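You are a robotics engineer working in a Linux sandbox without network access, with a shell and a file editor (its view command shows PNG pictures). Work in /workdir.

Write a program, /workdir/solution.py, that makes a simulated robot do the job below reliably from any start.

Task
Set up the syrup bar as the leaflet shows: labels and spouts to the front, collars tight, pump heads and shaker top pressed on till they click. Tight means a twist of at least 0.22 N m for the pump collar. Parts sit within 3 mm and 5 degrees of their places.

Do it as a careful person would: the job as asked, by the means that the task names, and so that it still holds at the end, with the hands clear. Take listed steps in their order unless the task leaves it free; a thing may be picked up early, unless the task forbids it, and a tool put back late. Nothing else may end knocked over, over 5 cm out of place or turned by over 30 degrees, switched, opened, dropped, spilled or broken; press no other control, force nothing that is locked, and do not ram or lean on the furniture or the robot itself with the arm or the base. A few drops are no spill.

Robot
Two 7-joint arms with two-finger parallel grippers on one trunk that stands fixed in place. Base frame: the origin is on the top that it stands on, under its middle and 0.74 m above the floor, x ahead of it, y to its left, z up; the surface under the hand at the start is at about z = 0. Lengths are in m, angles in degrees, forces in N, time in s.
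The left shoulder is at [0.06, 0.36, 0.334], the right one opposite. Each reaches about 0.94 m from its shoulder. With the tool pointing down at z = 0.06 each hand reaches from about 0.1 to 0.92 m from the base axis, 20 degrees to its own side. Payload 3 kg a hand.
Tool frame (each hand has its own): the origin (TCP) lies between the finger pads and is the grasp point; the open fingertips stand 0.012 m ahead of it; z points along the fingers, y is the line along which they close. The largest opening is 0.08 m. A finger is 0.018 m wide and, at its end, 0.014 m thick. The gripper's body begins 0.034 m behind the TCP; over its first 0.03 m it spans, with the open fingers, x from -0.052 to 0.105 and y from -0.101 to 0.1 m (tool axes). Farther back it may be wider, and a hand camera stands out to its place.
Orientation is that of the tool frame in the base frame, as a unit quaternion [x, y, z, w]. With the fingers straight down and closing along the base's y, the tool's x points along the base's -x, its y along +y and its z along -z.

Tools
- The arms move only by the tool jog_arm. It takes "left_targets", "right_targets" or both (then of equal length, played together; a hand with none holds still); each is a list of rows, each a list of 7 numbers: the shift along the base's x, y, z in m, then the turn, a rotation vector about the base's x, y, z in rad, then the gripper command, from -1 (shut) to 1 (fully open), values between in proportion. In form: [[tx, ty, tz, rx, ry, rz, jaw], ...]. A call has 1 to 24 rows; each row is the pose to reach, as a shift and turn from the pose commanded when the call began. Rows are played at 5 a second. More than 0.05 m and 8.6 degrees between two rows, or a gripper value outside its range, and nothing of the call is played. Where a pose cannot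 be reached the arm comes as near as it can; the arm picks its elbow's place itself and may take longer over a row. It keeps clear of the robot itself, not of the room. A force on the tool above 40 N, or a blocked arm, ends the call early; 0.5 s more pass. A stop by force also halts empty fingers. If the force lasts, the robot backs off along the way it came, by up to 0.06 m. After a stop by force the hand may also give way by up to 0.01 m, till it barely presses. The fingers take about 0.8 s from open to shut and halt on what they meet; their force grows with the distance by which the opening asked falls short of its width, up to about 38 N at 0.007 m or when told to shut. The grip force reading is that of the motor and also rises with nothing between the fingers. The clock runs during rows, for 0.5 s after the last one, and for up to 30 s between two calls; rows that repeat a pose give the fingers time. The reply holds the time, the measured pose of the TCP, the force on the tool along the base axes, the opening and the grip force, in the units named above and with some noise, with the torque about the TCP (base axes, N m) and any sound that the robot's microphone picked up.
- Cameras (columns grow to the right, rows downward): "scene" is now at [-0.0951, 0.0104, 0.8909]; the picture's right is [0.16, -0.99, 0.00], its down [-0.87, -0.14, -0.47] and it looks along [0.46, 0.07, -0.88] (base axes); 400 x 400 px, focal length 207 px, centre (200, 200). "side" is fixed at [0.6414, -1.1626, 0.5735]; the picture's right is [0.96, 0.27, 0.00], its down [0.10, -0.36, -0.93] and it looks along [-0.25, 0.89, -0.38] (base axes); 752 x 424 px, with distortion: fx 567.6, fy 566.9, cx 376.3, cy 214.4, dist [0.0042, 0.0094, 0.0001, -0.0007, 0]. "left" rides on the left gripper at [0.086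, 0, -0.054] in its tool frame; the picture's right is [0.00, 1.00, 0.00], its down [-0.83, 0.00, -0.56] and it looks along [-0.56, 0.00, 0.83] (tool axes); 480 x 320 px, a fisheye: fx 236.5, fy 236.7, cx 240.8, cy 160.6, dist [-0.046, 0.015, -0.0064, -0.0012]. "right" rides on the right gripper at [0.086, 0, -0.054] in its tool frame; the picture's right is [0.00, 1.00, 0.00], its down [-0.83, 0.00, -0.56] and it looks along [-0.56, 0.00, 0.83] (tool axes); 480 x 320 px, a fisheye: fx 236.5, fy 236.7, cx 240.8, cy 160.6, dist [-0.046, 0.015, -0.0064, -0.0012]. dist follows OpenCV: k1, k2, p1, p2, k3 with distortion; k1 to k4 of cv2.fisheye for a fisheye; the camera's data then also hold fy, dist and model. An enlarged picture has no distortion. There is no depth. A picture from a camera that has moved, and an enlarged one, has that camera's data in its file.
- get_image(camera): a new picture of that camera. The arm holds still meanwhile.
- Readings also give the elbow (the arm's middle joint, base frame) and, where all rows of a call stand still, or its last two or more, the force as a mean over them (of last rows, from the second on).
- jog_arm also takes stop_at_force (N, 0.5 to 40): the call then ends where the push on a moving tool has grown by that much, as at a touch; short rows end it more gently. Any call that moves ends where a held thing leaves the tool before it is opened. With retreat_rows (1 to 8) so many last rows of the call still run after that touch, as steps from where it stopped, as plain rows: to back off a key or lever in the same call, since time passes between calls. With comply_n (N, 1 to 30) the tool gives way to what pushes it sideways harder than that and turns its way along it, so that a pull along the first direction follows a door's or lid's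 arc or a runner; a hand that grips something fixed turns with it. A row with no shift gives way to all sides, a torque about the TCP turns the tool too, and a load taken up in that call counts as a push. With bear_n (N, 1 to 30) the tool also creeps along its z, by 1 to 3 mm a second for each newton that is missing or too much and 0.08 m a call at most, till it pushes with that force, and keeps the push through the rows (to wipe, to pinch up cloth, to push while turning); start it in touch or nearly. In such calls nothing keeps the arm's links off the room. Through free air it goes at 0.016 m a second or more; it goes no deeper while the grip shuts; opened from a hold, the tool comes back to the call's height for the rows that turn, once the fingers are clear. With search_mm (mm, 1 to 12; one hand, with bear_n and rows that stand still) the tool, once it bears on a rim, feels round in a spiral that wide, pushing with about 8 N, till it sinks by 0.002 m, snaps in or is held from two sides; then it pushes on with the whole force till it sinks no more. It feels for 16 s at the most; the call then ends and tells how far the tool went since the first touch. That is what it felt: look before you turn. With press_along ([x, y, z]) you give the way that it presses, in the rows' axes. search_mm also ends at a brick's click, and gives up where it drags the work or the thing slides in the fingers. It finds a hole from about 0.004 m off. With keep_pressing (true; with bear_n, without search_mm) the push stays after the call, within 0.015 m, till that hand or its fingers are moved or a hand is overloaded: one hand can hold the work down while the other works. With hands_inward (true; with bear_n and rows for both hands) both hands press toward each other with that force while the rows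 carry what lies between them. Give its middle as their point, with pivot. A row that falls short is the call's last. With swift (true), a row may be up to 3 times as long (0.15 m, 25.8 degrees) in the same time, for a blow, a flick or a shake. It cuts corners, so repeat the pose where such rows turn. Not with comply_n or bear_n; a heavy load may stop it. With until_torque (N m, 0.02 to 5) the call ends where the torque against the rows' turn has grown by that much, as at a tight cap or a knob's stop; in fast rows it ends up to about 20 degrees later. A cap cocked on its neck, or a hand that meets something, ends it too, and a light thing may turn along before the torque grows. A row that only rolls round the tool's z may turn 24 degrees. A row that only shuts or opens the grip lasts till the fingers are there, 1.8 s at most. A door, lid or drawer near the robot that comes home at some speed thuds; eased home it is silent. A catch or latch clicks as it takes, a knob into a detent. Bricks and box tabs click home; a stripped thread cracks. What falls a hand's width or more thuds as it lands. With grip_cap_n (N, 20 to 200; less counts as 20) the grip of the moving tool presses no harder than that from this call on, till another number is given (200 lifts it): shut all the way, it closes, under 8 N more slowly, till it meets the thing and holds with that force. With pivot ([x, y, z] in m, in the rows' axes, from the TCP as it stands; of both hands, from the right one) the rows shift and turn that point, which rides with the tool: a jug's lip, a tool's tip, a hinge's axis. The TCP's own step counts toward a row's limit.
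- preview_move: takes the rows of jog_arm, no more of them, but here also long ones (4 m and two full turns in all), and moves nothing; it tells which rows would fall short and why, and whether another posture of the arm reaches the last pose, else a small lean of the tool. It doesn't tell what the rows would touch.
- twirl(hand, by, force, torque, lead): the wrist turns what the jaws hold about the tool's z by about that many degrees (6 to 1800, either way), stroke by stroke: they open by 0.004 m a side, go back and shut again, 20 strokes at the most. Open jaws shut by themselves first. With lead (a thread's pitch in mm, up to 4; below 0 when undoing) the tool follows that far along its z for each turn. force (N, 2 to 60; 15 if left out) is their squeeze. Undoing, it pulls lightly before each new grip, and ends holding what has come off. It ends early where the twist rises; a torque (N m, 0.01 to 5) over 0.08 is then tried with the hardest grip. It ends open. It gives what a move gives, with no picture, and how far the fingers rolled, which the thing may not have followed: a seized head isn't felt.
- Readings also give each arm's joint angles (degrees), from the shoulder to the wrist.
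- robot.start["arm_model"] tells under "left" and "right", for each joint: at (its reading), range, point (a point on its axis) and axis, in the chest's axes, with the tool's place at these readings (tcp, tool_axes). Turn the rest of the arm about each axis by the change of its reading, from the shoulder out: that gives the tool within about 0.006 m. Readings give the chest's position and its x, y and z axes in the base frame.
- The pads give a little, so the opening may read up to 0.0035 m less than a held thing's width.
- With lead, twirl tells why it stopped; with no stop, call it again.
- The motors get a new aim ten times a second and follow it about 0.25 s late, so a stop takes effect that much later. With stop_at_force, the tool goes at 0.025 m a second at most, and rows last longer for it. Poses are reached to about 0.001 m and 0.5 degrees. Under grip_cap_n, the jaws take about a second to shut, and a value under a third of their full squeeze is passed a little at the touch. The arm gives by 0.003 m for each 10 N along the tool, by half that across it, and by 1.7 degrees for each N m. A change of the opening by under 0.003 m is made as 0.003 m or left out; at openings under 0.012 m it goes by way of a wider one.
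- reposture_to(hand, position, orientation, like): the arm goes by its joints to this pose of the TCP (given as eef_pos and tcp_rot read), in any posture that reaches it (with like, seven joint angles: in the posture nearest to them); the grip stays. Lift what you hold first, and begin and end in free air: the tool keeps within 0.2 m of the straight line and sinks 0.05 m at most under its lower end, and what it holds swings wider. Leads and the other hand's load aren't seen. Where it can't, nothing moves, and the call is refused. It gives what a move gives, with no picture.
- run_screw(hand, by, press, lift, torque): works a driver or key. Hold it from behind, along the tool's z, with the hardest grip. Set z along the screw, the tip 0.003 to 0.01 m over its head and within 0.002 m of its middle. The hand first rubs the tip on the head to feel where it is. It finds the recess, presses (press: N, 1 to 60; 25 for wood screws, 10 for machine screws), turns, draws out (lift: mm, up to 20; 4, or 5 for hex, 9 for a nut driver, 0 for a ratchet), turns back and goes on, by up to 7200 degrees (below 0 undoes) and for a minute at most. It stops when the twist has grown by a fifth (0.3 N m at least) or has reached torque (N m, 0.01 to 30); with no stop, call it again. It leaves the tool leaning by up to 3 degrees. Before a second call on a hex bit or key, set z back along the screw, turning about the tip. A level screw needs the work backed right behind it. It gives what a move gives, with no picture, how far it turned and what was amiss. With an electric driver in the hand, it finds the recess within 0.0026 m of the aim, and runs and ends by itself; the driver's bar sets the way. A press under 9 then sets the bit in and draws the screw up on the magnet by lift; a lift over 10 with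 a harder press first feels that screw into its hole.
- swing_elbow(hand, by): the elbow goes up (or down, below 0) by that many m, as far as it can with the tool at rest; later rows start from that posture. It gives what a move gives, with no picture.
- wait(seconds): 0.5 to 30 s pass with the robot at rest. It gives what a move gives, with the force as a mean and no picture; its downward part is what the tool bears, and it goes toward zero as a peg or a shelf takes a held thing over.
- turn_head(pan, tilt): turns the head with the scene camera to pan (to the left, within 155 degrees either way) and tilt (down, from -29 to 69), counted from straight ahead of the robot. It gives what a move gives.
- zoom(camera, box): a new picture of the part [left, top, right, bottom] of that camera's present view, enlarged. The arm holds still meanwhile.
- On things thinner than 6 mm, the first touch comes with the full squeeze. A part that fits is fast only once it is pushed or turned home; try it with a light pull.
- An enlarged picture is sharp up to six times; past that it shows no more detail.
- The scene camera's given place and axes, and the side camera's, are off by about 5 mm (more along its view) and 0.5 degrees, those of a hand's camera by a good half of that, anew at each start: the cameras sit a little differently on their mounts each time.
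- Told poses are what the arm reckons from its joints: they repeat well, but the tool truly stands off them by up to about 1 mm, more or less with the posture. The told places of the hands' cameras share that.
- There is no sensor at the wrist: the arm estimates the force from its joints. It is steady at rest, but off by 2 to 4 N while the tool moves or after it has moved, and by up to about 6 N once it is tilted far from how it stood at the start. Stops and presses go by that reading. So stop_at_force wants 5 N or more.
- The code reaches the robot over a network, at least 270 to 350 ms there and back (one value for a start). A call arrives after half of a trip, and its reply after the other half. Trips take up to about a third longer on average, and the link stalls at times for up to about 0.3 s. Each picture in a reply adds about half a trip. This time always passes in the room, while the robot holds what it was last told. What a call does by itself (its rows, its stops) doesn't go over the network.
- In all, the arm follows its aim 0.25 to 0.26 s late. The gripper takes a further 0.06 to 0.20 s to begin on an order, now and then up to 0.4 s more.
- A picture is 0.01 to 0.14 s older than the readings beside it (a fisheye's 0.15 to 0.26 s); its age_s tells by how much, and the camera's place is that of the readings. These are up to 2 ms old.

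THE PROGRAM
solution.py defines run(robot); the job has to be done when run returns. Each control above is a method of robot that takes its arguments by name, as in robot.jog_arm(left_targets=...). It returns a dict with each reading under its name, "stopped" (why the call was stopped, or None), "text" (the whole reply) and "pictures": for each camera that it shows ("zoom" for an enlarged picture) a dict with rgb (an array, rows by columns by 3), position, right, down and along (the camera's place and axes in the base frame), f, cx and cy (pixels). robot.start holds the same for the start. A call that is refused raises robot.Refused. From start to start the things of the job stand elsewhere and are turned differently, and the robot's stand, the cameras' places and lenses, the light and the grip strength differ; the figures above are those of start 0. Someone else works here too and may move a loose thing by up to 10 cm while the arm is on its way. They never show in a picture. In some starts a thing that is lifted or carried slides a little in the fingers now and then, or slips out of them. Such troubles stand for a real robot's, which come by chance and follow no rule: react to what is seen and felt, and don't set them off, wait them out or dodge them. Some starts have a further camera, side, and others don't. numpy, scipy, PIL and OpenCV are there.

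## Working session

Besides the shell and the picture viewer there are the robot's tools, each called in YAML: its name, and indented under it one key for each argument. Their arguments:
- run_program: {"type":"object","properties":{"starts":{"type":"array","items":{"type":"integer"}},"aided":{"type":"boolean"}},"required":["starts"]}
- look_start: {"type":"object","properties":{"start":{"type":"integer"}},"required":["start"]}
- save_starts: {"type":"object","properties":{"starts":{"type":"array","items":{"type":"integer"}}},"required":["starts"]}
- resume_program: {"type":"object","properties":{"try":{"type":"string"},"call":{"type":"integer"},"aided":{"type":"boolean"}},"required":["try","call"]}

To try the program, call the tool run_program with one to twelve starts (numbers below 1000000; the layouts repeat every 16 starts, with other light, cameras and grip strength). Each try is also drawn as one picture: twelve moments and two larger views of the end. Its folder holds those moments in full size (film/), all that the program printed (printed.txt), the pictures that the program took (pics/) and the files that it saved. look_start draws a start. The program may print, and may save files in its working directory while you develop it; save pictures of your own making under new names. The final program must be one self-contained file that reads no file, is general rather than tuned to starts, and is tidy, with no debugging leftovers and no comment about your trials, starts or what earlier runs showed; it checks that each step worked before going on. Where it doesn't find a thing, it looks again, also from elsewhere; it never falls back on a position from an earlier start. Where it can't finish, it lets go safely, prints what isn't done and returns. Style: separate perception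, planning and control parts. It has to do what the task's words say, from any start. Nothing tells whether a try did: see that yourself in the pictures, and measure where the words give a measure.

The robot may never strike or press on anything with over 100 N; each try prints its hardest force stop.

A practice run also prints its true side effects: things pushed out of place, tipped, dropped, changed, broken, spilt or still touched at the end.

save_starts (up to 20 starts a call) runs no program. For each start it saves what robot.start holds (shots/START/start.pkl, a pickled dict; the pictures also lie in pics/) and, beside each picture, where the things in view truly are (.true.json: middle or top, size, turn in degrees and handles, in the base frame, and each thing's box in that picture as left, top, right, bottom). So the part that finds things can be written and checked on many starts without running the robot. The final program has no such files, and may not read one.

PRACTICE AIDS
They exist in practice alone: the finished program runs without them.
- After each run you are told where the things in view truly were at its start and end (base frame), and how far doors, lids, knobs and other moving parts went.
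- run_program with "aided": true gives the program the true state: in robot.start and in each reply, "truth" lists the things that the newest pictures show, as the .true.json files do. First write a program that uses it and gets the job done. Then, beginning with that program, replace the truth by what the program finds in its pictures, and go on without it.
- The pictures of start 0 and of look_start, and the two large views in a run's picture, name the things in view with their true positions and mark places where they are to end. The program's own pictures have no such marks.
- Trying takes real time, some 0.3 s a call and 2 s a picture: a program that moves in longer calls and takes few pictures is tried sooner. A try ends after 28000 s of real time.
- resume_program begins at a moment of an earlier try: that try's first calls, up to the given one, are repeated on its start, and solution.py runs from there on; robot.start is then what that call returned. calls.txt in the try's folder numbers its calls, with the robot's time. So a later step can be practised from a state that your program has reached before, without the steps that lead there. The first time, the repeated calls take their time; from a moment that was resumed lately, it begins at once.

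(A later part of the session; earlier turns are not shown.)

```bash
cd /workdir && cat dev/p3b_grasp.py; cat dev/devtail.py
```

```text
# ======================================================================================================
# Planning, part 2: the room, the places of the parts, and which hand takes what and how
# ======================================================================================================

STANDOFF = 0.07
SPINS = np.arange(0, 360, 30) * DEG
TILTS = tuple(np.radians([0, -15, 15, -30, 27, -45]))
PARKS = {hand: [np.array([swing, -10, 0, -50, 0, 60, 0]) * DEG for swing in swings]
         for hand, swings in (("left", (-25, -30, 15)), ("right", (0, 35, -15)))}


@dataclass(eq=False)
class Thing:
    """`signs` tells for the faces of a flask seen so far how much each looks like its label; `carrier` is the thing
    that this one sits in or on."""
    shape: Shape
    pose: np.ndarray
    signs: dict = field(default_factory=dict)
    carrier: "Thing" = None
    put_by: bool = False
    placed: bool = False

    @property
    def bottom(self):
        """The lowest thing of the pile that this one is in."""
        return self.carrier.bottom if self.carrier else self


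class Room:
    """The table's area between the walls, the things on it, those that are not where they were, and the height up
    to which unknown things may stand."""

    def __init__(self):
        self.area, self.things, self.lost, self.unknown_height = WHOLE_AREA.copy(), [], [], 0.0

    def bulk(self, without=()):
        return [solid for thing in self.things if thing not in without for solid in moved(thing.shape.bulk, thing.pose)]

    def blockers(self, without=()):
        return [solid for thing in self.things if thing not in without for solid in moved(thing.shape.opaque, thing.pose)]

    def solids(self, without=()):
        far, left = self.area[:, 1]
        return [box((-1, 2), (-2, 2), (-1, self.unknown_height)), box((far, 2), (-2, 2), (-1, 3)),
                box((-1, 2), (left, 2), (-1, 3))] + self.bulk(without)

    def all(self, shape):
        return [thing for thing in self.things if thing.shape is shape]

    def has_room_for(self, shape, T):
        return ((apply(T, shape.points)[:, :2] < self.area[:, 1] - 0.005).all()
                and distances(self.bulk(), T[:3, 3] + 0.01 * UP).min() > min(shape.radius, 0.014))

    def pile(self, thing):
        """The thing with all that it carries."""
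        return [thing] + [part for rider in self.things + self.lost if rider.carrier is thing for part in self.pile(rider)]

    def move(self, thing, T):
        change = T @ inverse(thing.pose)
        for part in self.pile(thing):
            part.pose = change @ part.pose

    def lose(self, thing):
        pile = self.pile(thing)
        self.lost += [part for part in pile if part in self.things]
        self.things = [part for part in self.things if part not in pile]

    def add(self, shape, T):
        """Enters a thing that has been found; a lost one comes back with what it carried."""
        thing = next((thing for thing in self.lost if thing.shape is shape), None)
        if thing is None:
            thing = Thing(shape, T)
            self.things += [thing] + [Thing(PUMP, T @ upright(x, 0, RACKED_Z), carrier=thing) for x in RACK_HOLES if shape is RACK]
            return thing
        if shape is RACK and T[:3, 0] @ thing.pose[:3, 0] < 0:
            T = T @ upright(0, 0, 0, np.pi)
        self.move(thing, T)
        self.things += self.pile(thing)
        self.lost = [part for part in self.lost if part not in self.things]
        return thing


@dataclass(eq=False)
class Site:
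    """The place of a part: `seat` in the frame of the part at the site `base`. It meets that part `entry` above its
    seat, a light push brings it down to `rest`, and both are measured with it held at each of the heights `looks`.
    A part is `fast` once it has clicked or is tight."""
    name: str
    shape: Shape
    base: "Site" = None
    seat: tuple = (0, 0, 0)
    entry: float = 0.0
    looks: tuple = ()
    rest: float = 0.0
    thing: Thing = None
    fast: bool = False
    done: bool = False

    @property
    def stand(self):
        return self.base.stand if self.base else self.thing

    @property
    def pose(self):
        return upright(*apply(self.base.thing.pose, self.seat), yaw_of(self.stand.pose))

    def take(self, thing):
        self.thing, thing.carrier, thing.placed = thing, self.base.thing, True

    def vacate(self):
        self.thing.carrier, self.thing.placed = None, False
        self.thing, self.fast, self.done = None, False, False

    def twist(self, thing):
        """By how much the part has to be turned to face the front."""
        return wrap(yaw_of(self.pose) - yaw_of(thing.pose))

    @property
    def caught(self):
        """The height below which the part can't be standing on the rim, even if it has slid in the fingers."""
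        return max(self.rest + 0.002, self.entry - 0.008)

    @property
    def targets(self):
        """The poses that are right for the part."""
        return turned_poses([self.pose]) if HOLDS[self.shape].round else [self.pose]


def leaflet_steps(stand):
    """The sites in the order of the leaflet."""
    base = Site("stand", STAND, thing=stand)
    trough = Site("drip trough", TROUGH, base, (TROUGH_X, TROUGH_Y, FLOOR_Z), 0.006, (0.035, 0.01))
    flasks = [Site(shape.name, shape, base, (x, POCKET_Y, FLOOR_Z), 0.028, (0.058, 0.033)) for shape, x in zip(FLASKS, POCKET_X)]
    pumps = [Site(f"pump of the {flask.name}", PUMP, flask, (0, 0, 0.019), 0.028, (0.145, 0.048)) for flask in flasks]
    collars = [Site(f"collar of the {pump.base.name}", COLLAR, pump, (0, 0, COLLAR_Z), 0.028, (0.088,), 0.0145) for pump in pumps]
    heads = [Site(f"head of the {pump.base.name}", HEAD, pump, (0, 0, 0.145), 0.011, (0.045,), 0.0075) for pump in pumps]
    shaker = Site("sprinkle shaker", SHAKER, base, (RING_X, POCKET_Y, FLOOR_Z), 0.02, (0.05,))
    return [trough, *flasks, *pumps, *collars, *heads, shaker, Site("shaker top", TOP, shaker, (0, 0, 0.0575), 0.01, (0.05,), 0.004)]


@dataclass(eq=False)
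class Hold:
    """How a shape is gripped. The fingertips reach down to `floor` in its frame, at the place `at`, where it is `width`
    wide; leaning fingers may stay `short` of that place. The hand may have any of the `headings` and `tilts` on it, and
    it is the same after any of the turns `spins`. Jaws that come turned by one of the `skews` turn the thing into line
    as they close. It is clear of its old place after rising by `lift`, and may lean by `max_lean` on its way."""
    floor: float
    width: float
    opening: float
    headings: tuple = (0.0,)
    spins: tuple = tuple(SPINS)
    tilts: tuple = TILTS
    skews: tuple = (0.0,)
    at: tuple = (0.0, 0.0)
    short: float = 0.0
    lift: float = 0.04
    max_lean: float = 50 * DEG

    @property
    def round(self):
        return len(self.spins) > 2

    def fits(self, width):
        """Whether jaws that are shut down to this width hold the thing."""
        return max(self.width / 2, self.width - 0.005) < width < self.width + 0.004

    def grips(self, tilt):
        """Poses of the tool in the thing's frame."""
        height = self.floor + 0.012 * np.cos(tilt) + 0.009 * abs(np.sin(tilt))
        return [upright(*self.at, height, heading) @ tool_pose((-self.short * np.sign(tilt), 0, 0), 0, tilt) for heading in self.headings]


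HOLDS = {
    TROUGH: Hold(0.008, 0.0015, 0.018, (0.0, np.pi), (0.0, np.pi), at=(0.0, -0.0192), lift=0.06),
    PUMP: Hold(0.1195, 0.012, 0.03, lift=0.14),
    COLLAR: Hold(0.003, 0.0368, 0.054, tilts=(0.0,)),
    HEAD: Hold(0.002, 0.028, 0.046, tuple(np.radians([90, -90, 70, 110, -70, -110, 55, 125, -55, -125])), (0.0,)),
    SHAKER: Hold(0.032, 0.044, 0.062, max_lean=12 * DEG),
    TOP: Hold(0.002, 0.0464, 0.064),
    **{flask: Hold(0.116, 0.028, 0.05, tuple(SPINS), (0.0,), lift=0.06, max_lean=10 * DEG) for flask in FLASKS}}

# Holds for things that stand close to the robot's body or to other things. All but the trough's serve only to put them by.
MAKESHIFTS = {
    TROUGH: [replace(HOLDS[TROUGH], at=(x, -0.0192)) for x in (-0.05, 0.05)],
    COLLAR: [replace(HOLDS[COLLAR], tilts=TILTS[1:]), replace(HOLDS[COLLAR], floor=0.0015, tilts=TILTS[4:], short=0.01)],
    HEAD: [Hold(0.004, 0.069, 0.08, (0.0, np.pi), (0.0,), at=(0.0, -0.0205)),
           Hold(0.006, 0.008, 0.03, HOLDS[HEAD].headings[:2], (0.0,), TILTS + (-50 * DEG,), (0.0, 15 * DEG, -15 * DEG), (0.0, -0.049))],
    TOP: [replace(HOLDS[TOP], tilts=TILTS[4:], short=0.008)]}


@dataclass
class Load:
    """A thing in a hand, with its pose `held` in the tool's frame and the pose `source` that it was taken from. After
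    so many `tries` at a site it is put by. Once `jolted`, it may have swung between the pads."""
    thing: Thing
    hold: Hold
    held: np.ndarray
    source: np.ndarray = None
    tries: int = 2
    jolted: bool = False

    @property
    def grip(self):
        return inverse(self.held)

    def balls(self):
        """Balls on the tool that cover the thing."""
        rows = []
        for solid in moved(self.thing.shape.bulk, self.held):
            half = np.add(solid.half, (solid.radius, solid.radius, 0))
            axis = half.argmax()
            radius = max(0.008, solid.radius if solid.radius and axis == 2 else np.linalg.norm(np.delete(half, axis)))
            end = max(0.0, half[axis] - 0.6 * radius)
            rows += [(8, *apply(solid.frame, along * np.eye(3)[axis]), radius) for along in np.linspace(-end, end, int(1.5 * end / radius) + 2)]
        return np.array(rows)


def turned_poses(poses):
    return [T @ upright(0, 0, 0, spin) for T in poses for spin in SPINS]


def view_pose(point, heading, tilt, distance):
    """The tool pose from which the hand camera looks straight at the point."""
    tool = tool_pose((0, 0, 0), heading, tilt)
    return shifted(tool, point - apply(tool @ CAMERA_ON_TOOL, distance * UP))


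@dataclass
class Reach:
    """A hand goes along `path` from `posture`, while the other arm rests at `park`, within `space`."""
    cost: float
    hand: str
    path: list
    posture: np.ndarray
    park: np.ndarray
    space: Space


def cheapest_first(reaches):
    return sorted(reaches, key=lambda reach: reach.cost)


class Planner:
    """Chooses hands, grips and postures. `body` tells how the arms stand now; reaches like the `failed` ones are shunned."""

    def __init__(self, body, room):
        self.body, self.room, self.failed = body, room, []

    def space(self, hand, other_posture, without=(), **load):
        arms = self.body.arms
        return Space(arms[hand], self.room.solids(without), arms[OTHER[hand]], other_posture, **load)

    def reaches(self, hand, paths, opening=0.08, without=(), near=None):
        """The ways of going along any of the paths, the best first."""
        near = self.body.posture(hand) if near is None else near
        crowded = any(apart(path[0], self.body.arms[OTHER[hand]].base) < 0.35 for path in paths[:1])
        found = []
        for rank, park in enumerate(PARKS[OTHER[hand]][:3 if crowded else 1]):
            space = self.space(hand, park, without, opening=opening)
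            for path in paths:
                handicap = 0.5 * (rank > 0) + 3 * sum(old.hand == hand and np.abs(old.path[0] - path[0]).max() < 0.1 for old in self.failed)
                found += [Reach(cost + handicap, hand, path, q, park, space) for cost, q in space.best_postures(path, near)[:2]]
            if any(reach.cost < 2.2 for reach in found):
                break
        return cheapest_first(found)

    def change_cost(self, hand):
        """What it costs to use this hand if the other one has to be parked first."""
        return 0.8 * (not any(self.body.is_at(OTHER[hand], park) for park in PARKS[OTHER[hand]]))

    def views(self, point, headings, distance, hands=HANDS, without=(), tilts=TILTS[:5]):
        """Reaches from which a hand camera has a free view of the point, the best first."""
        found, blockers = [], self.room.blockers(without)
        for tilt in tilts:
            if any(reach.cost < 1.5 + 3 * abs(tilt) for reach in found):
                continue
            tools = [view_pose(point, heading, tilt, distance) for heading in headings]
            paths = [[T] for T in tools if not hidden(point[None], (T @ CAMERA_ON_TOOL)[:3, 3], blockers)[0]]
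            for hand in hands if paths else ():
                for reach in self.reaches(hand, paths):
                    shadow = arm_shadow(self.body.arms[hand], reach.posture, 5) + arm_shadow(self.body.arms[OTHER[hand]], reach.park)
                    if not hidden(point[None], (reach.path[0] @ CAMERA_ON_TOOL)[:3, 3], shadow)[0]:
                        found.append(replace(reach, cost=reach.cost + 3 * abs(tilt) + self.change_cost(hand)))
        return cheapest_first(found)

    def pickings(self, hand, load):
        grasps = [load.thing.pose @ upright(0, 0, 0, spin) @ load.grip for spin in load.hold.spins]
        grasps = [pose(T[:3, 3], turn("z", skew) @ T[:3, :3]) for T in grasps for skew in load.hold.skews]
        return self.reaches(hand, [[backed(T, STANDOFF), T, raised(T, load.hold.lift)] for T in grasps], load.hold.opening)

    def placings(self, hand, load, targets, height, near=None):
        grasps = [target @ load.grip for target in targets]
        without = [load.thing] + (self.room.all(PUMP) if load.thing.shape is COLLAR else [])
        return self.reaches(hand, [[raised(T, height), T, backed(T, STANDOFF)] for T in grasps], load.hold.opening, without, near)

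    def carrying(self, hand, other_posture, load):
        return self.space(hand, other_posture, [load.thing], opening=load.hold.width, load=load.balls(), max_lean=load.hold.max_lean)

    def connects(self, load, picking, placing):
        lifted = self.body.arms[picking.hand].follow(picking.posture[None], picking.path)[0][-1, 0]
        return self.carrying(picking.hand, placing.park, load).way(lifted, placing.posture) is not None

    def choices(self, thing, holds):
        """(handicap, hand, load) for each way of holding the thing, the most natural first."""
        found = []
        for hold in holds:
            for tilt in hold.tilts:
                for rank, grip in enumerate(hold.grips(tilt)):
                    awkwardness = 4 * abs(tilt) + 0.2 * (rank // 2) * (thing.shape is HEAD) + 1.5 * (hold.at != holds[0].at or hold.short > 0)
                    found += [(awkwardness + self.change_cost(hand), hand, Load(thing, hold, inverse(grip))) for hand in HANDS]
        return sorted(found, key=lambda choice: choice[0])

    def transfer(self, thing, holds, targets, height, limit=np.inf):
        """The best (load, pickings) that cost less than `limit` for taking the thing to one of the target poses, or None."""
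        best = None
        for handicap, hand, load in self.choices(thing, holds):
            picks = self.pickings(hand, load) if handicap + 1 < limit else []
            if picks and handicap + picks[0].cost < limit:
                for place in self.placings(hand, load, targets, height, picks[0].posture)[:3]:
                    cost = handicap + picks[0].cost + place.cost
                    if cost < limit and self.connects(load, picks[0], place):
                        best, limit = (load, picks), cost
        return best

    def within_reach(self, thing, holds):
        return any(self.pickings(hand, load) for _, hand, load in self.choices(thing, holds))

    def free_spots(self, thing):
        """Upright poses where the thing can be put by, the roomiest first: on the bare table between the arms, or
        for a pump in its rack."""
        if thing.shape is PUMP:
            holes = [rack.pose @ upright(x, 0, RACKED_Z) for rack in self.room.all(RACK) for x in RACK_HOLES]
            return [T for T in holes if all(apart(T, pump.pose) > 0.02 for pump in self.room.all(PUMP) if pump is not thing)]
        points = lattice(np.arange(0.18, 0.56, 0.02), self.room.area[1, 1] - np.arange(0.16, 1.15, 0.02), [0.01])
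        bases = [cylinder(0.2, (0, 0.3), *arm.base[:2, 3]) for arm in self.body.arms.values()]
        room = distances(self.room.bulk([thing]) + bases, points).min(1) - thing.shape.radius
        merit = np.minimum(room, 0.07) - 0.06 * np.linalg.norm(points[:, :2] - (0.3, 0), axis=1)
        spots = []
        for k in np.argsort(-merit):
            if room[k] > 0.02 and all(np.linalg.norm(points[k, :2] - spot[:2, 3]) > 0.07 for spot in spots):
                spots.append(upright(*points[k, :2]))
        return spots


# ---- development logger ----
import time as _time, pickle as _pickle, traceback as _tb
_LOG = open('log.txt', 'w'); _T0 = _time.time(); _PICS = []; _FITS = []
np.set_printoptions(precision=2, suppress=True, linewidth=250)
def log(*a): _LOG.write(" ".join(map(str, a)) + "\n"); _LOG.flush()
class _Spy:
    def __init__(s, robot): s.robot = robot; s.start = robot.start; s.Refused = robot.Refused; s.n = 0; s.last = robot.start; s.truth = []; s.known = {}
    def __getattr__(s, name):
        def call(**k):
            s.n += 1
            kk = {a: (round(b, 3) if isinstance(b, float) else b) for a, b in k.items() if a not in ('left_targets', 'right_targets', 'position', 'orientation', 'like', 'hand')}
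            try: r = getattr(s.robot, name)(**k)
            except s.robot.Refused as e:
                log(f'#{s.n}', name, kk, 'REFUSED', e, k.get('hand'), np.round(k.get('position', 0), 3).tolist(), np.round(k.get('like', 0), 1).tolist()); s.n -= 1; raise
            if 'truth' in r:
                s.truth = r['truth']
                for t in s.truth:
                    old = s.known.setdefault(t['name'], [])
                    if not any(np.linalg.norm(np.subtract(t['centre'], c)) < .008 for c in old):
                        if s.n > 30 and (t['foot_top_z'][0] < .012 or t['tilt'] > 15): log(f'   #{s.n} TRUTH new place', t['name'], t['centre'], t['yaw'], t['tilt'])
                        old.append(t['centre'])
            if name in ('zoom', 'get_image'):
                pic = list(r['pictures'].values())[0]
                _PICS.append(dict(n=s.n, camera=k['camera'], kind=name, position=pic['position'], cx=pic['cx'], truth=r.get('truth'),
                                  **{a: s.last[a] for a in ('left_eef_pos', 'left_tcp_rot', 'right_eef_pos', 'right_tcp_rot', 'left_width', 'right_width')}))
                log(f'#{s.n}', name, kk); return r
            if 'left_eef_pos' in r: s.last = r
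            h = s.h = 'left' if 'left_targets' in k or k.get('hand') == 'left' else 'right' if name != 'wait' else getattr(s, '__dict__').get('h', 'left')
            extra = [l for l in r['text'].split('\n') if not l.startswith(('left_', 'right_', 'chest', 'head pan', 'time_s', 'left joints', 'right joints', 'stops so far'))]
            rows = k.get(h + '_targets')
            log(f'#{s.n}', name, kk or '', h[0], (f'd={(np.array(rows[-1][:3]) * 1000).round(1)}{f" r{np.degrees(np.linalg.norm(rows[-1][3:6])):.1f}" if np.linalg.norm(rows[-1][3:6]) > .01 else ""} j={rows[-1][6]:.2f} n={len(rows)}' if rows else ''), 't', r.get('time_s'), 'p', r.get(h + '_eef_pos'), 'F', r.get(h + '_ft_force'), 'T', r.get(h + '_ft_torque'),
                'w', r.get(h + '_width'), r.get(h + '_grip_force'), f"q {r.get(h + '_joint angles')} dq {np.abs(np.array(r.get(h + '_joint angles')) - k['like']).max():.0f}" if name == 'reposture_to' else '', ' | '.join(extra))
            return r
        return call
def truth_of(shape, T, within=.03):
    n = 'syrup stand' if shape is STAND else shape.name.replace(' flask', ' syrup flask')
    c = {STAND: (0, 0, .022), TROUGH: (0, 0, .01), PUMP: (0, 0, .078), COLLAR: (0, 0, .0085), HEAD: (0, -.0205, .0105), SHAKER: (0, 0, .034), TOP: (0, 0, .008)}.get(shape, (0, 0, .0675))
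    P = apply(T, c); L = [t for t in SPY.truth if t['name'] == n]
    t = min(L, key=lambda t: np.linalg.norm(P - t['centre'])) if L else None
    return (t, P) if t and np.linalg.norm(P - t['centre']) < within else (None, P)
def truth_error(shape, T):
    t, P = truth_of(shape, T)
    return f"ERR {((P - t['centre']) * 1000).round(1)} yaw {np.degrees(wrap(yaw_of(T) - t['yaw'] * DEG, shape.symmetry or 1e-6)):.1f} tilt {np.degrees(lean_of(T)):.1f}/{t['tilt']}" if t else ''
def _record(kind, shape, T, picture, fit, **more):
    _FITS.append(dict(kind=kind, n=SPY.n, shape=shape.name, T=T, camera=picture.camera, eye=picture.pose, blockers=[(b.frame, b.half, b.radius) for b in picture.blockers],
                      fit=fit.pose, support=fit.support, truth=truth_of(shape, T)[0], **more))
_in_hand, _locate, _calibrate, _measure, _fill = locate_in_hand, locate, calibrate, Scout.measure, Job.fill
def locate_in_hand(shape, T, tool, picture, *a):
    fit = _in_hand(shape, T, tool, picture, *a); change = inverse(tool) @ fit.pose @ inverse(T) @ tool
    _record('hand', shape, T, picture, fit, tool=tool)
    log(f'   #{SPY.n} in hand', round(fit.support, 2), len(fit.sure), (change[:3, 3] * 1000).round(1), np.degrees(Rotation.from_matrix(change[:3, :3]).as_rotvec()).round(1), truth_error(shape, fit.pose), '| before', truth_error(shape, T))
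    return fit
def locate(shape, T, picture, *a):
    global _LAST
    _LAST = _locate(shape, T, picture, *a); return _LAST
def calibrate(shape, pictures, *a, **k):
    fit, mount = _calibrate(shape, pictures, *a, **k)
    log('   calibrated', pictures[0].camera, truth_error(shape, fit)); return fit, mount
def _logged_measure(self, thing, picture, *a, **k):
    T = thing.pose
    try: return _measure(self, thing, picture, *a, **k)
    finally:
        fit = _LAST; _record('rest', thing.shape, T, picture, fit, args=a, looks=self.looks_of(thing) is not thing.shape, placed=thing.placed)
        log(f'   #{SPY.n} measure', thing.shape.name, round(fit.support, 2), len(fit.sure), 'moved', ((fit.pose[:3, 3] - T[:3, 3]) * 1000).round(1), round(np.degrees(wrap(yaw_of(fit.pose) - yaw_of(T))), 1), truth_error(thing.shape, fit.pose))
def _logged_fill(self, site, *a):
    log('==', site.name); checkpoint(self)
    if site is self.sites[0]: show_room(self.room)
    r = _fill(self, site, *a)
    log('   done', site.name, [(t['name'][:11], t['centre'], t['yaw'], t['tilt']) for t in SPY.truth if np.linalg.norm(t['centre'][:2] - site.pose[:2, 3]) < .03 and 'stand' not in t['name']]); return r
_print = print
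def print(*a, **k):
    log('!!', *a)
    if str(a[0])[:4] in ('Stop', 'Not ', 'The ') or 'Error' in str(a[0]): _print(*a, **k)
_add = Room.add
def _logged_add(self, shape, T):
    log(f'   #{SPY.n} found', shape.name, (T[:3, 3] * 1000).round(), truth_error(shape, T)); return _add(self, shape, T)
Scout.measure, Job.fill, Room.add = _logged_measure, _logged_fill, _logged_add
def show_room(room):
    log('area', room.area.tolist())
    for t in room.things: log('  ', t.shape.name, t.pose[:3, 3] * 1000, round(np.degrees(yaw_of(t.pose))), {k: round(float(v), 2) for k, v in t.signs.items()} or '', truth_error(t.shape, t.pose))
_run = run if 'run' in globals() else None
def run(robot):
    global SPY, _START
    SPY = _Spy(robot); _START = dict(robot.start)
    try: (globals().get('experiment') or _run)(SPY)
    except Exception:
        log(_tb.format_exc()); print(_tb.format_exc()[-200:])
    finally:
        log('REAL', round(_time.time() - _T0), 'cpu', round(_time.process_time())); _pickle.dump(_PICS, open('pics.pkl', 'wb')); _pickle.dump(_FITS, open('fits.pkl', 'wb'))
_SHAPES = {s.name: s for s in [STAND, TROUGH, HEAD, TOP, RACK, LEAFLET, PUMP, COLLAR, SHAKER] + FLASKS}
def checkpoint(job, tag=''):
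    th = job.room.things + job.room.lost; ix = lambda t: None if t is None else th.index(t)
    d = dict(things=[{**vars(t), 'shape': t.shape.name, 'carrier': ix(t.carrier)} for t in th], lost=len(job.room.lost), area=job.room.area, sites=[ix(s.thing) for s in job.sites], done=[s.done for s in job.sites], mounts=job.scout.cameras.mounts,
             jaws=job.body.jaws, aims=job.body.aims, loads={h: l and (ix(l.thing), vars(l.hold), l.held) for h, l in job.mover.loads.items()}, unseen=job.scout.unseen, start=_START, last={k: v for k, v in job.body.readings.items() if k != 'pictures'})
    _pickle.dump(d, open(f'cp_{SPY.n}.pkl', 'wb')); log('CHECKPOINT', SPY.n, tag, 'cpu', round(_time.process_time()), 'real', round(_time.time() - _T0))
def restore(robot, path):
    global _START
    d = _pickle.load(open(path, 'rb')); robot.start = _START = d['start']; robot.n = int(path.split('_')[-1][:-4]); robot.last = d['last']
    job = Job(robot); job.body.readings = d['last']; job.body.jaws = d['jaws']; job.body.aims = d['aims']; job.room.area = d['area']; job.scout.cameras.mounts = d['mounts']; job.scout.unseen = d['unseen']
    for t in d['things']:
        job.room.things.append(Thing(_SHAPES[t['shape']], t['pose'])); vars(job.room.things[-1]).update({k: v for k, v in t.items() if k != 'shape'})
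    th = job.room.things; job.sites = leaflet_steps(job.room.all(STAND)[0])
    for t in th: t.carrier = None if t.carrier is None else th[t.carrier]
    k = len(th) - d['lost']; job.room.things, job.room.lost = th[:k], th[k:]
    for s, i, k in zip(job.sites, d['sites'], d['done']): s.thing, s.done = None if i is None else th[i], k
    job.mover.loads.update({h: l and Load(th[l[0]], Hold(**l[1]), l[2]) for h, l in d['loads'].items()})
    return job
```

```bash
cd /workdir && cat dev/p2a_fit.py && cat dev/build.py dev/smoke.py
```

```text
# ======================================================================================================
# Perception, part 1: pictures, and poses measured from the edges in them
# ======================================================================================================

CAMERA_ON_TOOL = pose((0.086, 0, -0.054), np.array([[0, -0.8272, -0.5619], [1, 0, 0], [0, -0.5619, 0.8272]]))
RESTING = np.array([0.02, 0.02, 0.0002, 0.001, 0.001, 0.5])
UNCALIBRATED = np.array([0.02, 0.02, 0.004, 0.005, 0.005, 0.5])
HELD_FIRM = np.array([0.001, 0.001, 0.0004, 0.005, 0.002, 0.03])
SLID = np.array([0.002, 0.001, 0.003, 0.005, 0.003, 0.05])
SWUNG = np.array([0.002, 0.001, 0.003, 0.01, 0.06, 0.1])


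def twist(values):
    return pose(values[:3], Rotation.from_rotvec(values[3:]).as_matrix())


def sample(image, uv):
    flat = np.asarray(uv, np.float32).reshape(-1, 2)
    padded = np.resize(flat, (max(1, -(-len(flat) // 1024)), 1024, 2))
    values = cv2.remap(image, padded, None, cv2.INTER_LINEAR, borderMode=cv2.BORDER_REPLICATE)
    return values.reshape((-1,) + image.shape[2:])[:len(flat)].reshape(np.shape(uv)[:-1] + image.shape[2:])


def hidden(points, eye, solids, slack=0.0003):
    """Which points have one of the solids between them and the eye."""
    result = np.zeros(len(points), bool)
    if not len(solids):
        return result
    centres = np.array([solid.frame[:3, 3] for solid in solids]) - eye
    sizes = np.linalg.norm([np.add(solid.half, (solid.radius, 0, 0)) for solid in solids], axis=1)
    grazed = (centres ** 2).sum(1)[:, None] - (centres @ unit(points - eye).T) ** 2 < sizes[:, None] ** 2
    for k in np.flatnonzero(grazed.any(1)):
        solid, back, chosen = solids[k], inverse(solids[k].frame), grazed[k] & ~result
        start = apply(back, points[chosen])
        ray = apply(back, eye) - start + 1e-9
        half = np.array(solid.half) + [solid.radius, solid.radius, 0] - slack
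        a, b = (-half - start) / ray, (half - start) / ray
        enter, leave = np.minimum(a, b).max(1), np.maximum(a, b).min(1)
        if solid.radius:
            square = (ray[:, :2] ** 2).sum(1)
            middle = -(start[:, :2] * ray[:, :2]).sum(1) / square
            reach = middle ** 2 - ((start[:, :2] ** 2).sum(1) - half[0] ** 2) / square
            enter = np.maximum(enter, middle - np.sqrt(np.maximum(reach, 0)))
            leave = np.minimum(leave, middle + np.sqrt(np.maximum(reach, 0)))
        result[chosen] = np.maximum(enter, 0) < np.minimum(leave, 1)
    return result


@dataclass
class Tones:
    """The smoothed logarithm of a picture's colours, with the size of its slope's noise."""
    image: np.ndarray
    noise: float
    blur: float

    @cached_property
    def edges(self):
        """For each pixel, twice the direction across an edge, as a vector that is as long as the edge is clear."""
        gx, gy = (cv2.Sobel(self.image, cv2.CV_32F, *order, scale=1 / 8) for order in ((1, 0), (0, 1)))
        xx, yy, xy = (np.einsum("ijk,ijk->ij", a, b) for a, b in ((gx, gx), (gy, gy), (gx, gy)))
        window = 2 * int(self.blur + 0.5) + 1
        scale = cv2.dilate(xx + yy, np.ones((window, window))) + (2.5 * self.noise) ** 2
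        return np.dstack([(xx - yy) / scale, 2 * xy / scale]).astype(np.float32)


class Picture:
    """A picture with its camera. `mount` corrects the told pose; `blockers` are solids that may hide things."""

    def __init__(self, data, camera, mount=np.eye(4), blockers=()):
        self.rgb, self.camera, self.blockers = data["rgb"], camera, list(blockers)
        axes = Rotation.from_matrix(np.column_stack([data["right"], data["down"], data["along"]])).as_matrix()
        self.told = pose(data["position"], axes)
        self.pose = self.told @ mount
        self.focal = np.array([data["f"], data.get("fy", data["f"])])
        self.centre = np.array([data["cx"], data["cy"]]) - (0.5 if camera == "scene" else 0.0)
        self.fisheye = data["dist"] if data.get("model") == "fisheye" else None
        self.size = np.array(self.rgb.shape[1::-1])
        self.logarithm = np.log(self.rgb + np.float32(0.15 * np.percentile(self.rgb[::4, ::4], 75) + 2))
        self._tones = {}

    @property
    def eye(self):
        return self.pose[:3, 3]

    def project(self, points):
        local = (points - self.eye) @ self.pose[:3, :3]
        if self.fisheye is None:
            return local[..., :2] / np.maximum(local[..., 2:], 1e-4) * self.focal + self.centre
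        radius = np.linalg.norm(local[..., :2], axis=-1, keepdims=True) + 1e-12
        angle = np.minimum(np.arctan2(radius, local[..., 2:]), 1.4)
        bent = angle * np.polyval(np.r_[self.fisheye[::-1], 1], angle ** 2)
        return local[..., :2] / radius * bent * self.focal + self.centre

    def shows(self, uv, border=3):
        u, v = np.moveaxis(uv, -1, 0)
        inside = (u > border) & (v > border) & (u < self.size[0] - 1 - border) & (v < self.size[1] - 1 - border)
        return inside if self.fisheye is None else inside & (np.linalg.norm(uv - self.centre, axis=-1) < 0.48 * self.size[0])

    def grain(self, point):
        """The size of a pixel at this point."""
        return np.linalg.norm(point - self.eye) / self.focal[0]

    def tones(self, blur):
        blur = 2 ** (round(2 * np.log2(max(blur, 0.7))) / 2)
        if blur not in self._tones:
            image = cv2.GaussianBlur(self.logarithm, (0, 0), blur)
            noise = np.median(np.linalg.norm(np.diff(image[::5], axis=1), axis=-1)) + 0.004 / blur
            self._tones[blur] = Tones(image, noise, blur)
        return self._tones[blur]


class Outline:
    """The edge points of a shape at pose T that a picture shows, or with `whole` all that face its camera."""

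    def __init__(self, shape, T, picture, whole=False):
        eye = apply(inverse(T), picture.eye)
        rows = np.vstack(shape.edges(eye))
        keep = ~hidden(rows[:, :3], eye, shape.opaque) & (np.abs((unit(rows[:, :3] - eye) * rows[:, 3:]).sum(1)) < 0.96)
        if not whole:
            points = apply(T, rows[keep, :3])
            keep[keep] = picture.shows(picture.project(points)) & ~hidden(points, picture.eye, picture.blockers)
        self.picture, self.index, self.local = picture, np.flatnonzero(keep), rows[keep]
        self.place(T)

    def place(self, T):
        self.points = apply(T, self.local[:, :3])
        self.uv = self.picture.project(self.points)
        self.along = unit(self.picture.project(self.points + 1e-5 * self.local[:, 3:] @ T[:3, :3].T) - self.uv)
        self.across = self.along[:, ::-1] * [1, -1]

    def match(self, reach):
        """For each point: how far off the likeliest edge within `reach` lies, how sure that is, and
        the direction in space in which that distance is counted."""
        picture = self.picture
        slopes = np.stack([((picture.project(self.points + 1e-5 * axis) - self.uv) * self.across).sum(1) / 1e-5
                           for axis in np.eye(3)], 1)
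        scale = np.linalg.norm(slopes, axis=1)
        pixels = max(reach * np.median(scale), 1.3)
        blur = max(pixels / 5, 0.8)
        tones = picture.tones(blur)
        steps = np.arange(-pixels - 1.5 * blur, pixels + 1.6 * blur, blur / 2)
        steps -= steps.mean()
        strip = (self.uv[:, None, None] + steps[:, None, None] * self.across[:, None, None]
                 + blur * np.array([-3, -1, 1, 3])[:, None] * self.along[:, None, None])
        slope = np.gradient(sample(tones.image, strip), blur / 2, axis=1)
        strength = np.linalg.norm(slope.mean(2), axis=-1)
        ragged = slope.var(2).sum(-1)[:, 1:-1]
        before, here, after = strength[:, :-2], strength[:, 1:-1], strength[:, 2:]
        offsets = steps[1:-1] + blur / 4 * np.clip((after - before) / np.maximum(2 * here - before - after, 1e-9), -1, 1)
        clear = np.where((here > before) & (here >= after), here ** 2 / (here ** 2 + (1.5 * tones.noise) ** 2 + 2 * ragged), 0)
        merit = clear * (here / strength.max(1, keepdims=True).clip(1e-9)) ** 0.7 * np.exp(-(offsets / pixels) ** 2)
        best = (np.arange(len(merit)), merit.argmax(1))
        sure = clear[best] * np.clip(1 - (offsets[best] / pixels) ** 2, 0, 1) ** 2
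        return offsets[best] / scale, sure, slopes / scale[:, None]


@dataclass
class Fit:
    """A pose with its evidence: the shape's edge points that are in view, the directions across which they were
    looked for in the picture, and how surely each was found there."""
    pose: np.ndarray
    local: np.ndarray = field(default_factory=lambda: np.zeros((0, 3)))
    across: np.ndarray = field(default_factory=lambda: np.zeros((0, 3)))
    sure: np.ndarray = field(default_factory=lambda: np.zeros(0))

    @property
    def support(self):
        return self.sure.sum() / (len(self.sure) + 4)

    def support_against(self, rival):
        """The support from those edges alone that the rival has elsewhere."""
        gaps = ((apply(rival.pose, self.local) - apply(self.pose, self.local)) * self.across).sum(1)
        weights = np.clip(np.abs(gaps) / 0.001 - 0.3, 0, 1)
        return weights @ self.sure / (weights.sum() + 10)

    def lead_over(self, rival):
        return self.support_against(rival) - rival.support_against(self)


def levers(points, directions, frame):
    """How a distance along each direction grows with a twist of the points in `frame`."""
    return np.hstack([directions @ frame[:3, :3], np.cross(points - frame[:3, 3], directions) @ frame[:3, :3]])


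def refine(shape, T, picture, freedom=RESTING, reach=0.002, axes=None):
    """Draws the shape's edges onto those in the picture. `freedom` is how far the pose is likely to be
    from T, as shifts and turns in the frame `axes`."""
    axes = T if axes is None else axes
    fit, state = Fit(T), np.zeros(6)
    finest = max(0.0004, 1.3 * picture.grain(T[:3, 3]))
    for window in np.r_[np.geomspace(max(reach, finest), finest, 6), finest, finest]:
        outline = Outline(shape, fit.pose, picture)
        if len(outline.points) < 6:
            break
        offsets, sure, directions = outline.match(window)
        J = levers(outline.points, directions, shifted(axes, axes[:3, :3] @ state[:3]))
        weight = sure * min(1, 100 / len(sure)) / (0.6 * window) ** 2
        state = state + np.linalg.solve(np.diag(freedom ** -2.0) + J.T @ (J * weight[:, None]), J.T @ (weight * offsets) - state / freedom ** 2)
        fit = Fit(axes @ twist(state) @ inverse(axes) @ T, outline.local[:, :3], directions, sure)
    return fit


def search(shape, guesses, shifts, picture, step, keep=3):
    """The poses among all guesses, each moved by all shifts, whose edges lie best on the picture's."""
    edges = picture.tones(0.7 * step / picture.grain(guesses[0][:3, 3])).edges
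    scores = np.zeros((len(guesses), len(shifts)))
    for k, T in enumerate(guesses):
        outline = Outline(shape, T, picture)
        every = len(outline.points) // 120 + 1
        points, (nx, ny) = outline.points[::every], outline.across[::every].T
        uv = picture.project(points + shifts[:, None])
        seen = picture.shows(uv)
        agreement = np.einsum("spk,kp->sp", sample(edges, uv), [nx * nx - ny * ny, 2 * nx * ny])
        scores[k] = (agreement * seen).sum(1) / (seen.sum(1) + 10)
    found = []
    for _ in range(keep):
        k, i = np.unravel_index(scores.argmax(), scores.shape)
        found.append(shifted(guesses[k], shifts[i]))
        near = [j for j, T in enumerate(guesses) if np.linalg.norm(rotation_between(T, guesses[k])) < 15 * DEG]
        scores[np.ix_(near, np.linalg.norm(shifts - shifts[i], axis=1) < 2.5 * step)] = -1
    return found


def grid_of(step, *spans):
    """Shifts within an ellipse whose half axes are the given vectors."""
    counts = [max(1, int(round(np.linalg.norm(v) / step))) for v in spans]
    t = np.stack(np.meshgrid(*[np.linspace(-1, 1, 2 * n + 1) for n in counts]), -1).reshape(-1, len(spans))
    return t[np.linalg.norm(t, axis=1) < 1.1] @ np.array(spans)


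def locate(shape, T, picture, radius, swing=0.0, freedom=RESTING):
    """The best fit of an upright shape within `radius` of T (one number, or one each along its x and y), and turned
    by up to `swing` from it."""
    radii = np.broadcast_to(radius, 2)
    step = max(radii.min() / 14, 0.0007, 0.8 * picture.grain(T[:3, 3]))
    swing = min(swing, shape.symmetry / 2)
    count = int(np.ceil(swing * shape.radius / (2 * step)))
    guesses = [T @ upright(0, 0, 0, yaw) for yaw in np.linspace(-swing, swing, 2 * count + 1) * (count > 0)]
    if freedom[2] > 0.002:
        guesses = [shifted(G, depth * picture.pose[:3, 2]) for G in guesses for depth in freedom[2] * np.linspace(-2, 2, 7)]
    starts = search(shape, guesses, grid_of(step, *(T[:3, :2] * radii).T), picture, step)
    return max((refine(shape, start, picture, freedom, 2 * step) for start in starts), key=lambda fit: fit.support)


def in_line_with(T, before):
    """The pose T, shifted along its x to where it was before. A view along the trough does not tell that shift well."""
    return T @ pose(((inverse(T) @ before)[0, 3], 0, 0))


def locate_trough(T, picture, radius, swing):
    """The long edges outweigh the ends, so these get a search of their own where the view is from the side."""
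    fit = locate(TROUGH, T, picture, radius, swing)
    if abs(picture.pose[:3, 0] @ T[:3, 0]) > 0.7:
        return locate(TROUGH, fit.pose, picture, (1.5 * radius, 0.003))
    return replace(fit, pose=in_line_with(fit.pose, T))


def locate_head(T, picture, radius, swing):
    """The round body outweighs the spout, so that gets a search of its own all round."""
    fit = locate(HEAD, T, picture, radius, swing)
    turned = locate(HEAD, fit.pose, picture, 0.0007, np.pi)
    return turned if turned.lead_over(fit) > 0.2 else fit


def locate_in_hand(shape, T, tool, picture, jolted):
    """The fit of a shape that was held at T. It may have rolled between the pads, and where that fits clearly better,
    it is taken to have slid down between them or, if it was `jolted`, to have swung."""
    rolls = {HEAD: 18, **{flask: 9 for flask in FLASKS}}.get(shape, 0)
    rolled = [T @ upright(0, 0, 0, yaw * DEG) for yaw in range(-rolls, rolls + 1, 2)]
    starts = [T] + search(shape, rolled, grid_of(0.0007, 0.0014 * tool[:3, 0], 0.0014 * tool[:3, 1]), picture, 0.0007, 1)
    firm = max((refine(shape, start, picture, HELD_FIRM, 0.0012, tool) for start in starts), key=lambda fit: fit.support)
    count = int(np.linalg.norm(T[:3, 3] - tool[:3, 3]) / 0.015 + shape.radius / 0.02) + 1
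    pitches = np.linspace(-9, 9, 2 * count + 1) * DEG if jolted else [0.0]
    guesses = [tool @ pose(rotation=turn("y", pitch)) @ inverse(tool) @ G for pitch in pitches for G in [firm.pose] + rolled[::2] * (rolls > 0)]
    down = unit(np.cross(np.cross(UP, tool[:3, 1]), tool[:3, 1]))
    shifts = grid_of(0.0008, 0.003 * np.cross(down, tool[:3, 1]), 0.013 * down) + 0.007 * down
    starts = [firm.pose] + search(shape, guesses, shifts, picture, 0.0008, 5)
    fits = [refine(shape, start, picture, SWUNG if jolted else SLID, 0.0015, tool) for start in starts]
    slid = max(fits, key=lambda fit: fit.support)
    fit = slid if slid.lead_over(firm) > 0.2 and slid.support > firm.support + 0.04 else firm
    return replace(fit, pose=in_line_with(fit.pose, T)) if shape is TROUGH else fit


def calibrate(shape, pictures, seen_at, known=None):
    """Fits a resting shape's pose, unless it is `known`, together with the error of the camera's mount, starting
    from where each picture by itself shows it. Returns the pose and the mount."""
    spread = np.r_[RESTING if known is None else [0.0003] * 6, [0.003] * 3, [0.006] * 3]
    state = np.zeros(12)
    T = upright(*seen_at[0][:2, 3], 0, yaw_of(seen_at[0])) if known is None else known
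    in_camera = [inverse(picture.pose) @ seen for picture, seen in zip(pictures, seen_at)]
    for round_, window in enumerate((0.001, 0.001, 0.001, 0.001, 0.001, 0.0008, 0.0008)):
        normal, pull = np.diag(spread ** -2.0), -state / spread ** 2
        for picture, seen in zip(pictures, in_camera):
            picture.pose = picture.told @ twist(state[6:])
            joint = T @ twist(state[:6])
            outline = Outline(shape, picture.pose @ seen if round_ < 4 else joint, picture)
            offsets, sure, directions = outline.match(window)
            offsets = offsets + ((outline.points - apply(joint, outline.local[:, :3])) * directions).sum(1)
            J = np.hstack([levers(outline.points, directions, joint), -levers(outline.points, directions, picture.pose)])
            weight = sure * min(1, 30 / len(sure)) / 0.0007 ** 2 / (1 + (round_ > 1) * (offsets / 0.001) ** 2)
            normal, pull = normal + J.T @ (J * weight[:, None]), pull + J.T @ (weight * offsets)
        state = state + np.linalg.solve(normal, pull)
    return T @ twist(state[:6]), twist(state[6:])
import sys
# usage: build.py final | build.py part1 part2 ... (dev build with logger)
P='/workdir/dev/'
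ALL=['p0_head','p1_shapes','p2a_fit','p2b_find','p3_plan','p3b_grasp','p4_move','p5_scout','p6_job']
args=sys.argv[1:]
if args==['final']: parts=ALL
elif args and args[0]=='dev': parts=ALL+['devtail']+args[1:]
else: parts=args
open('/workdir/solution.py','w').write(''.join(open(P+p+'.py').read() for p in parts))
# offline smoke test of solution.py: a fake robot that refuses everything
import pickle,os,sys,tempfile
os.chdir(tempfile.mkdtemp()); g={}; exec(compile(open('/workdir/solution.py').read(),'solution.py','exec'),g)
class R:
    start=pickle.load(open('/workdir/shots/0/start.pkl','rb'))
    class Refused(Exception): pass
    def __getattr__(s,n):
        def f(**k): raise R.Refused('no')
        return f
g['run'](R())
if os.path.exists('log.txt'): print(open('log.txt').read()[-300:])
```

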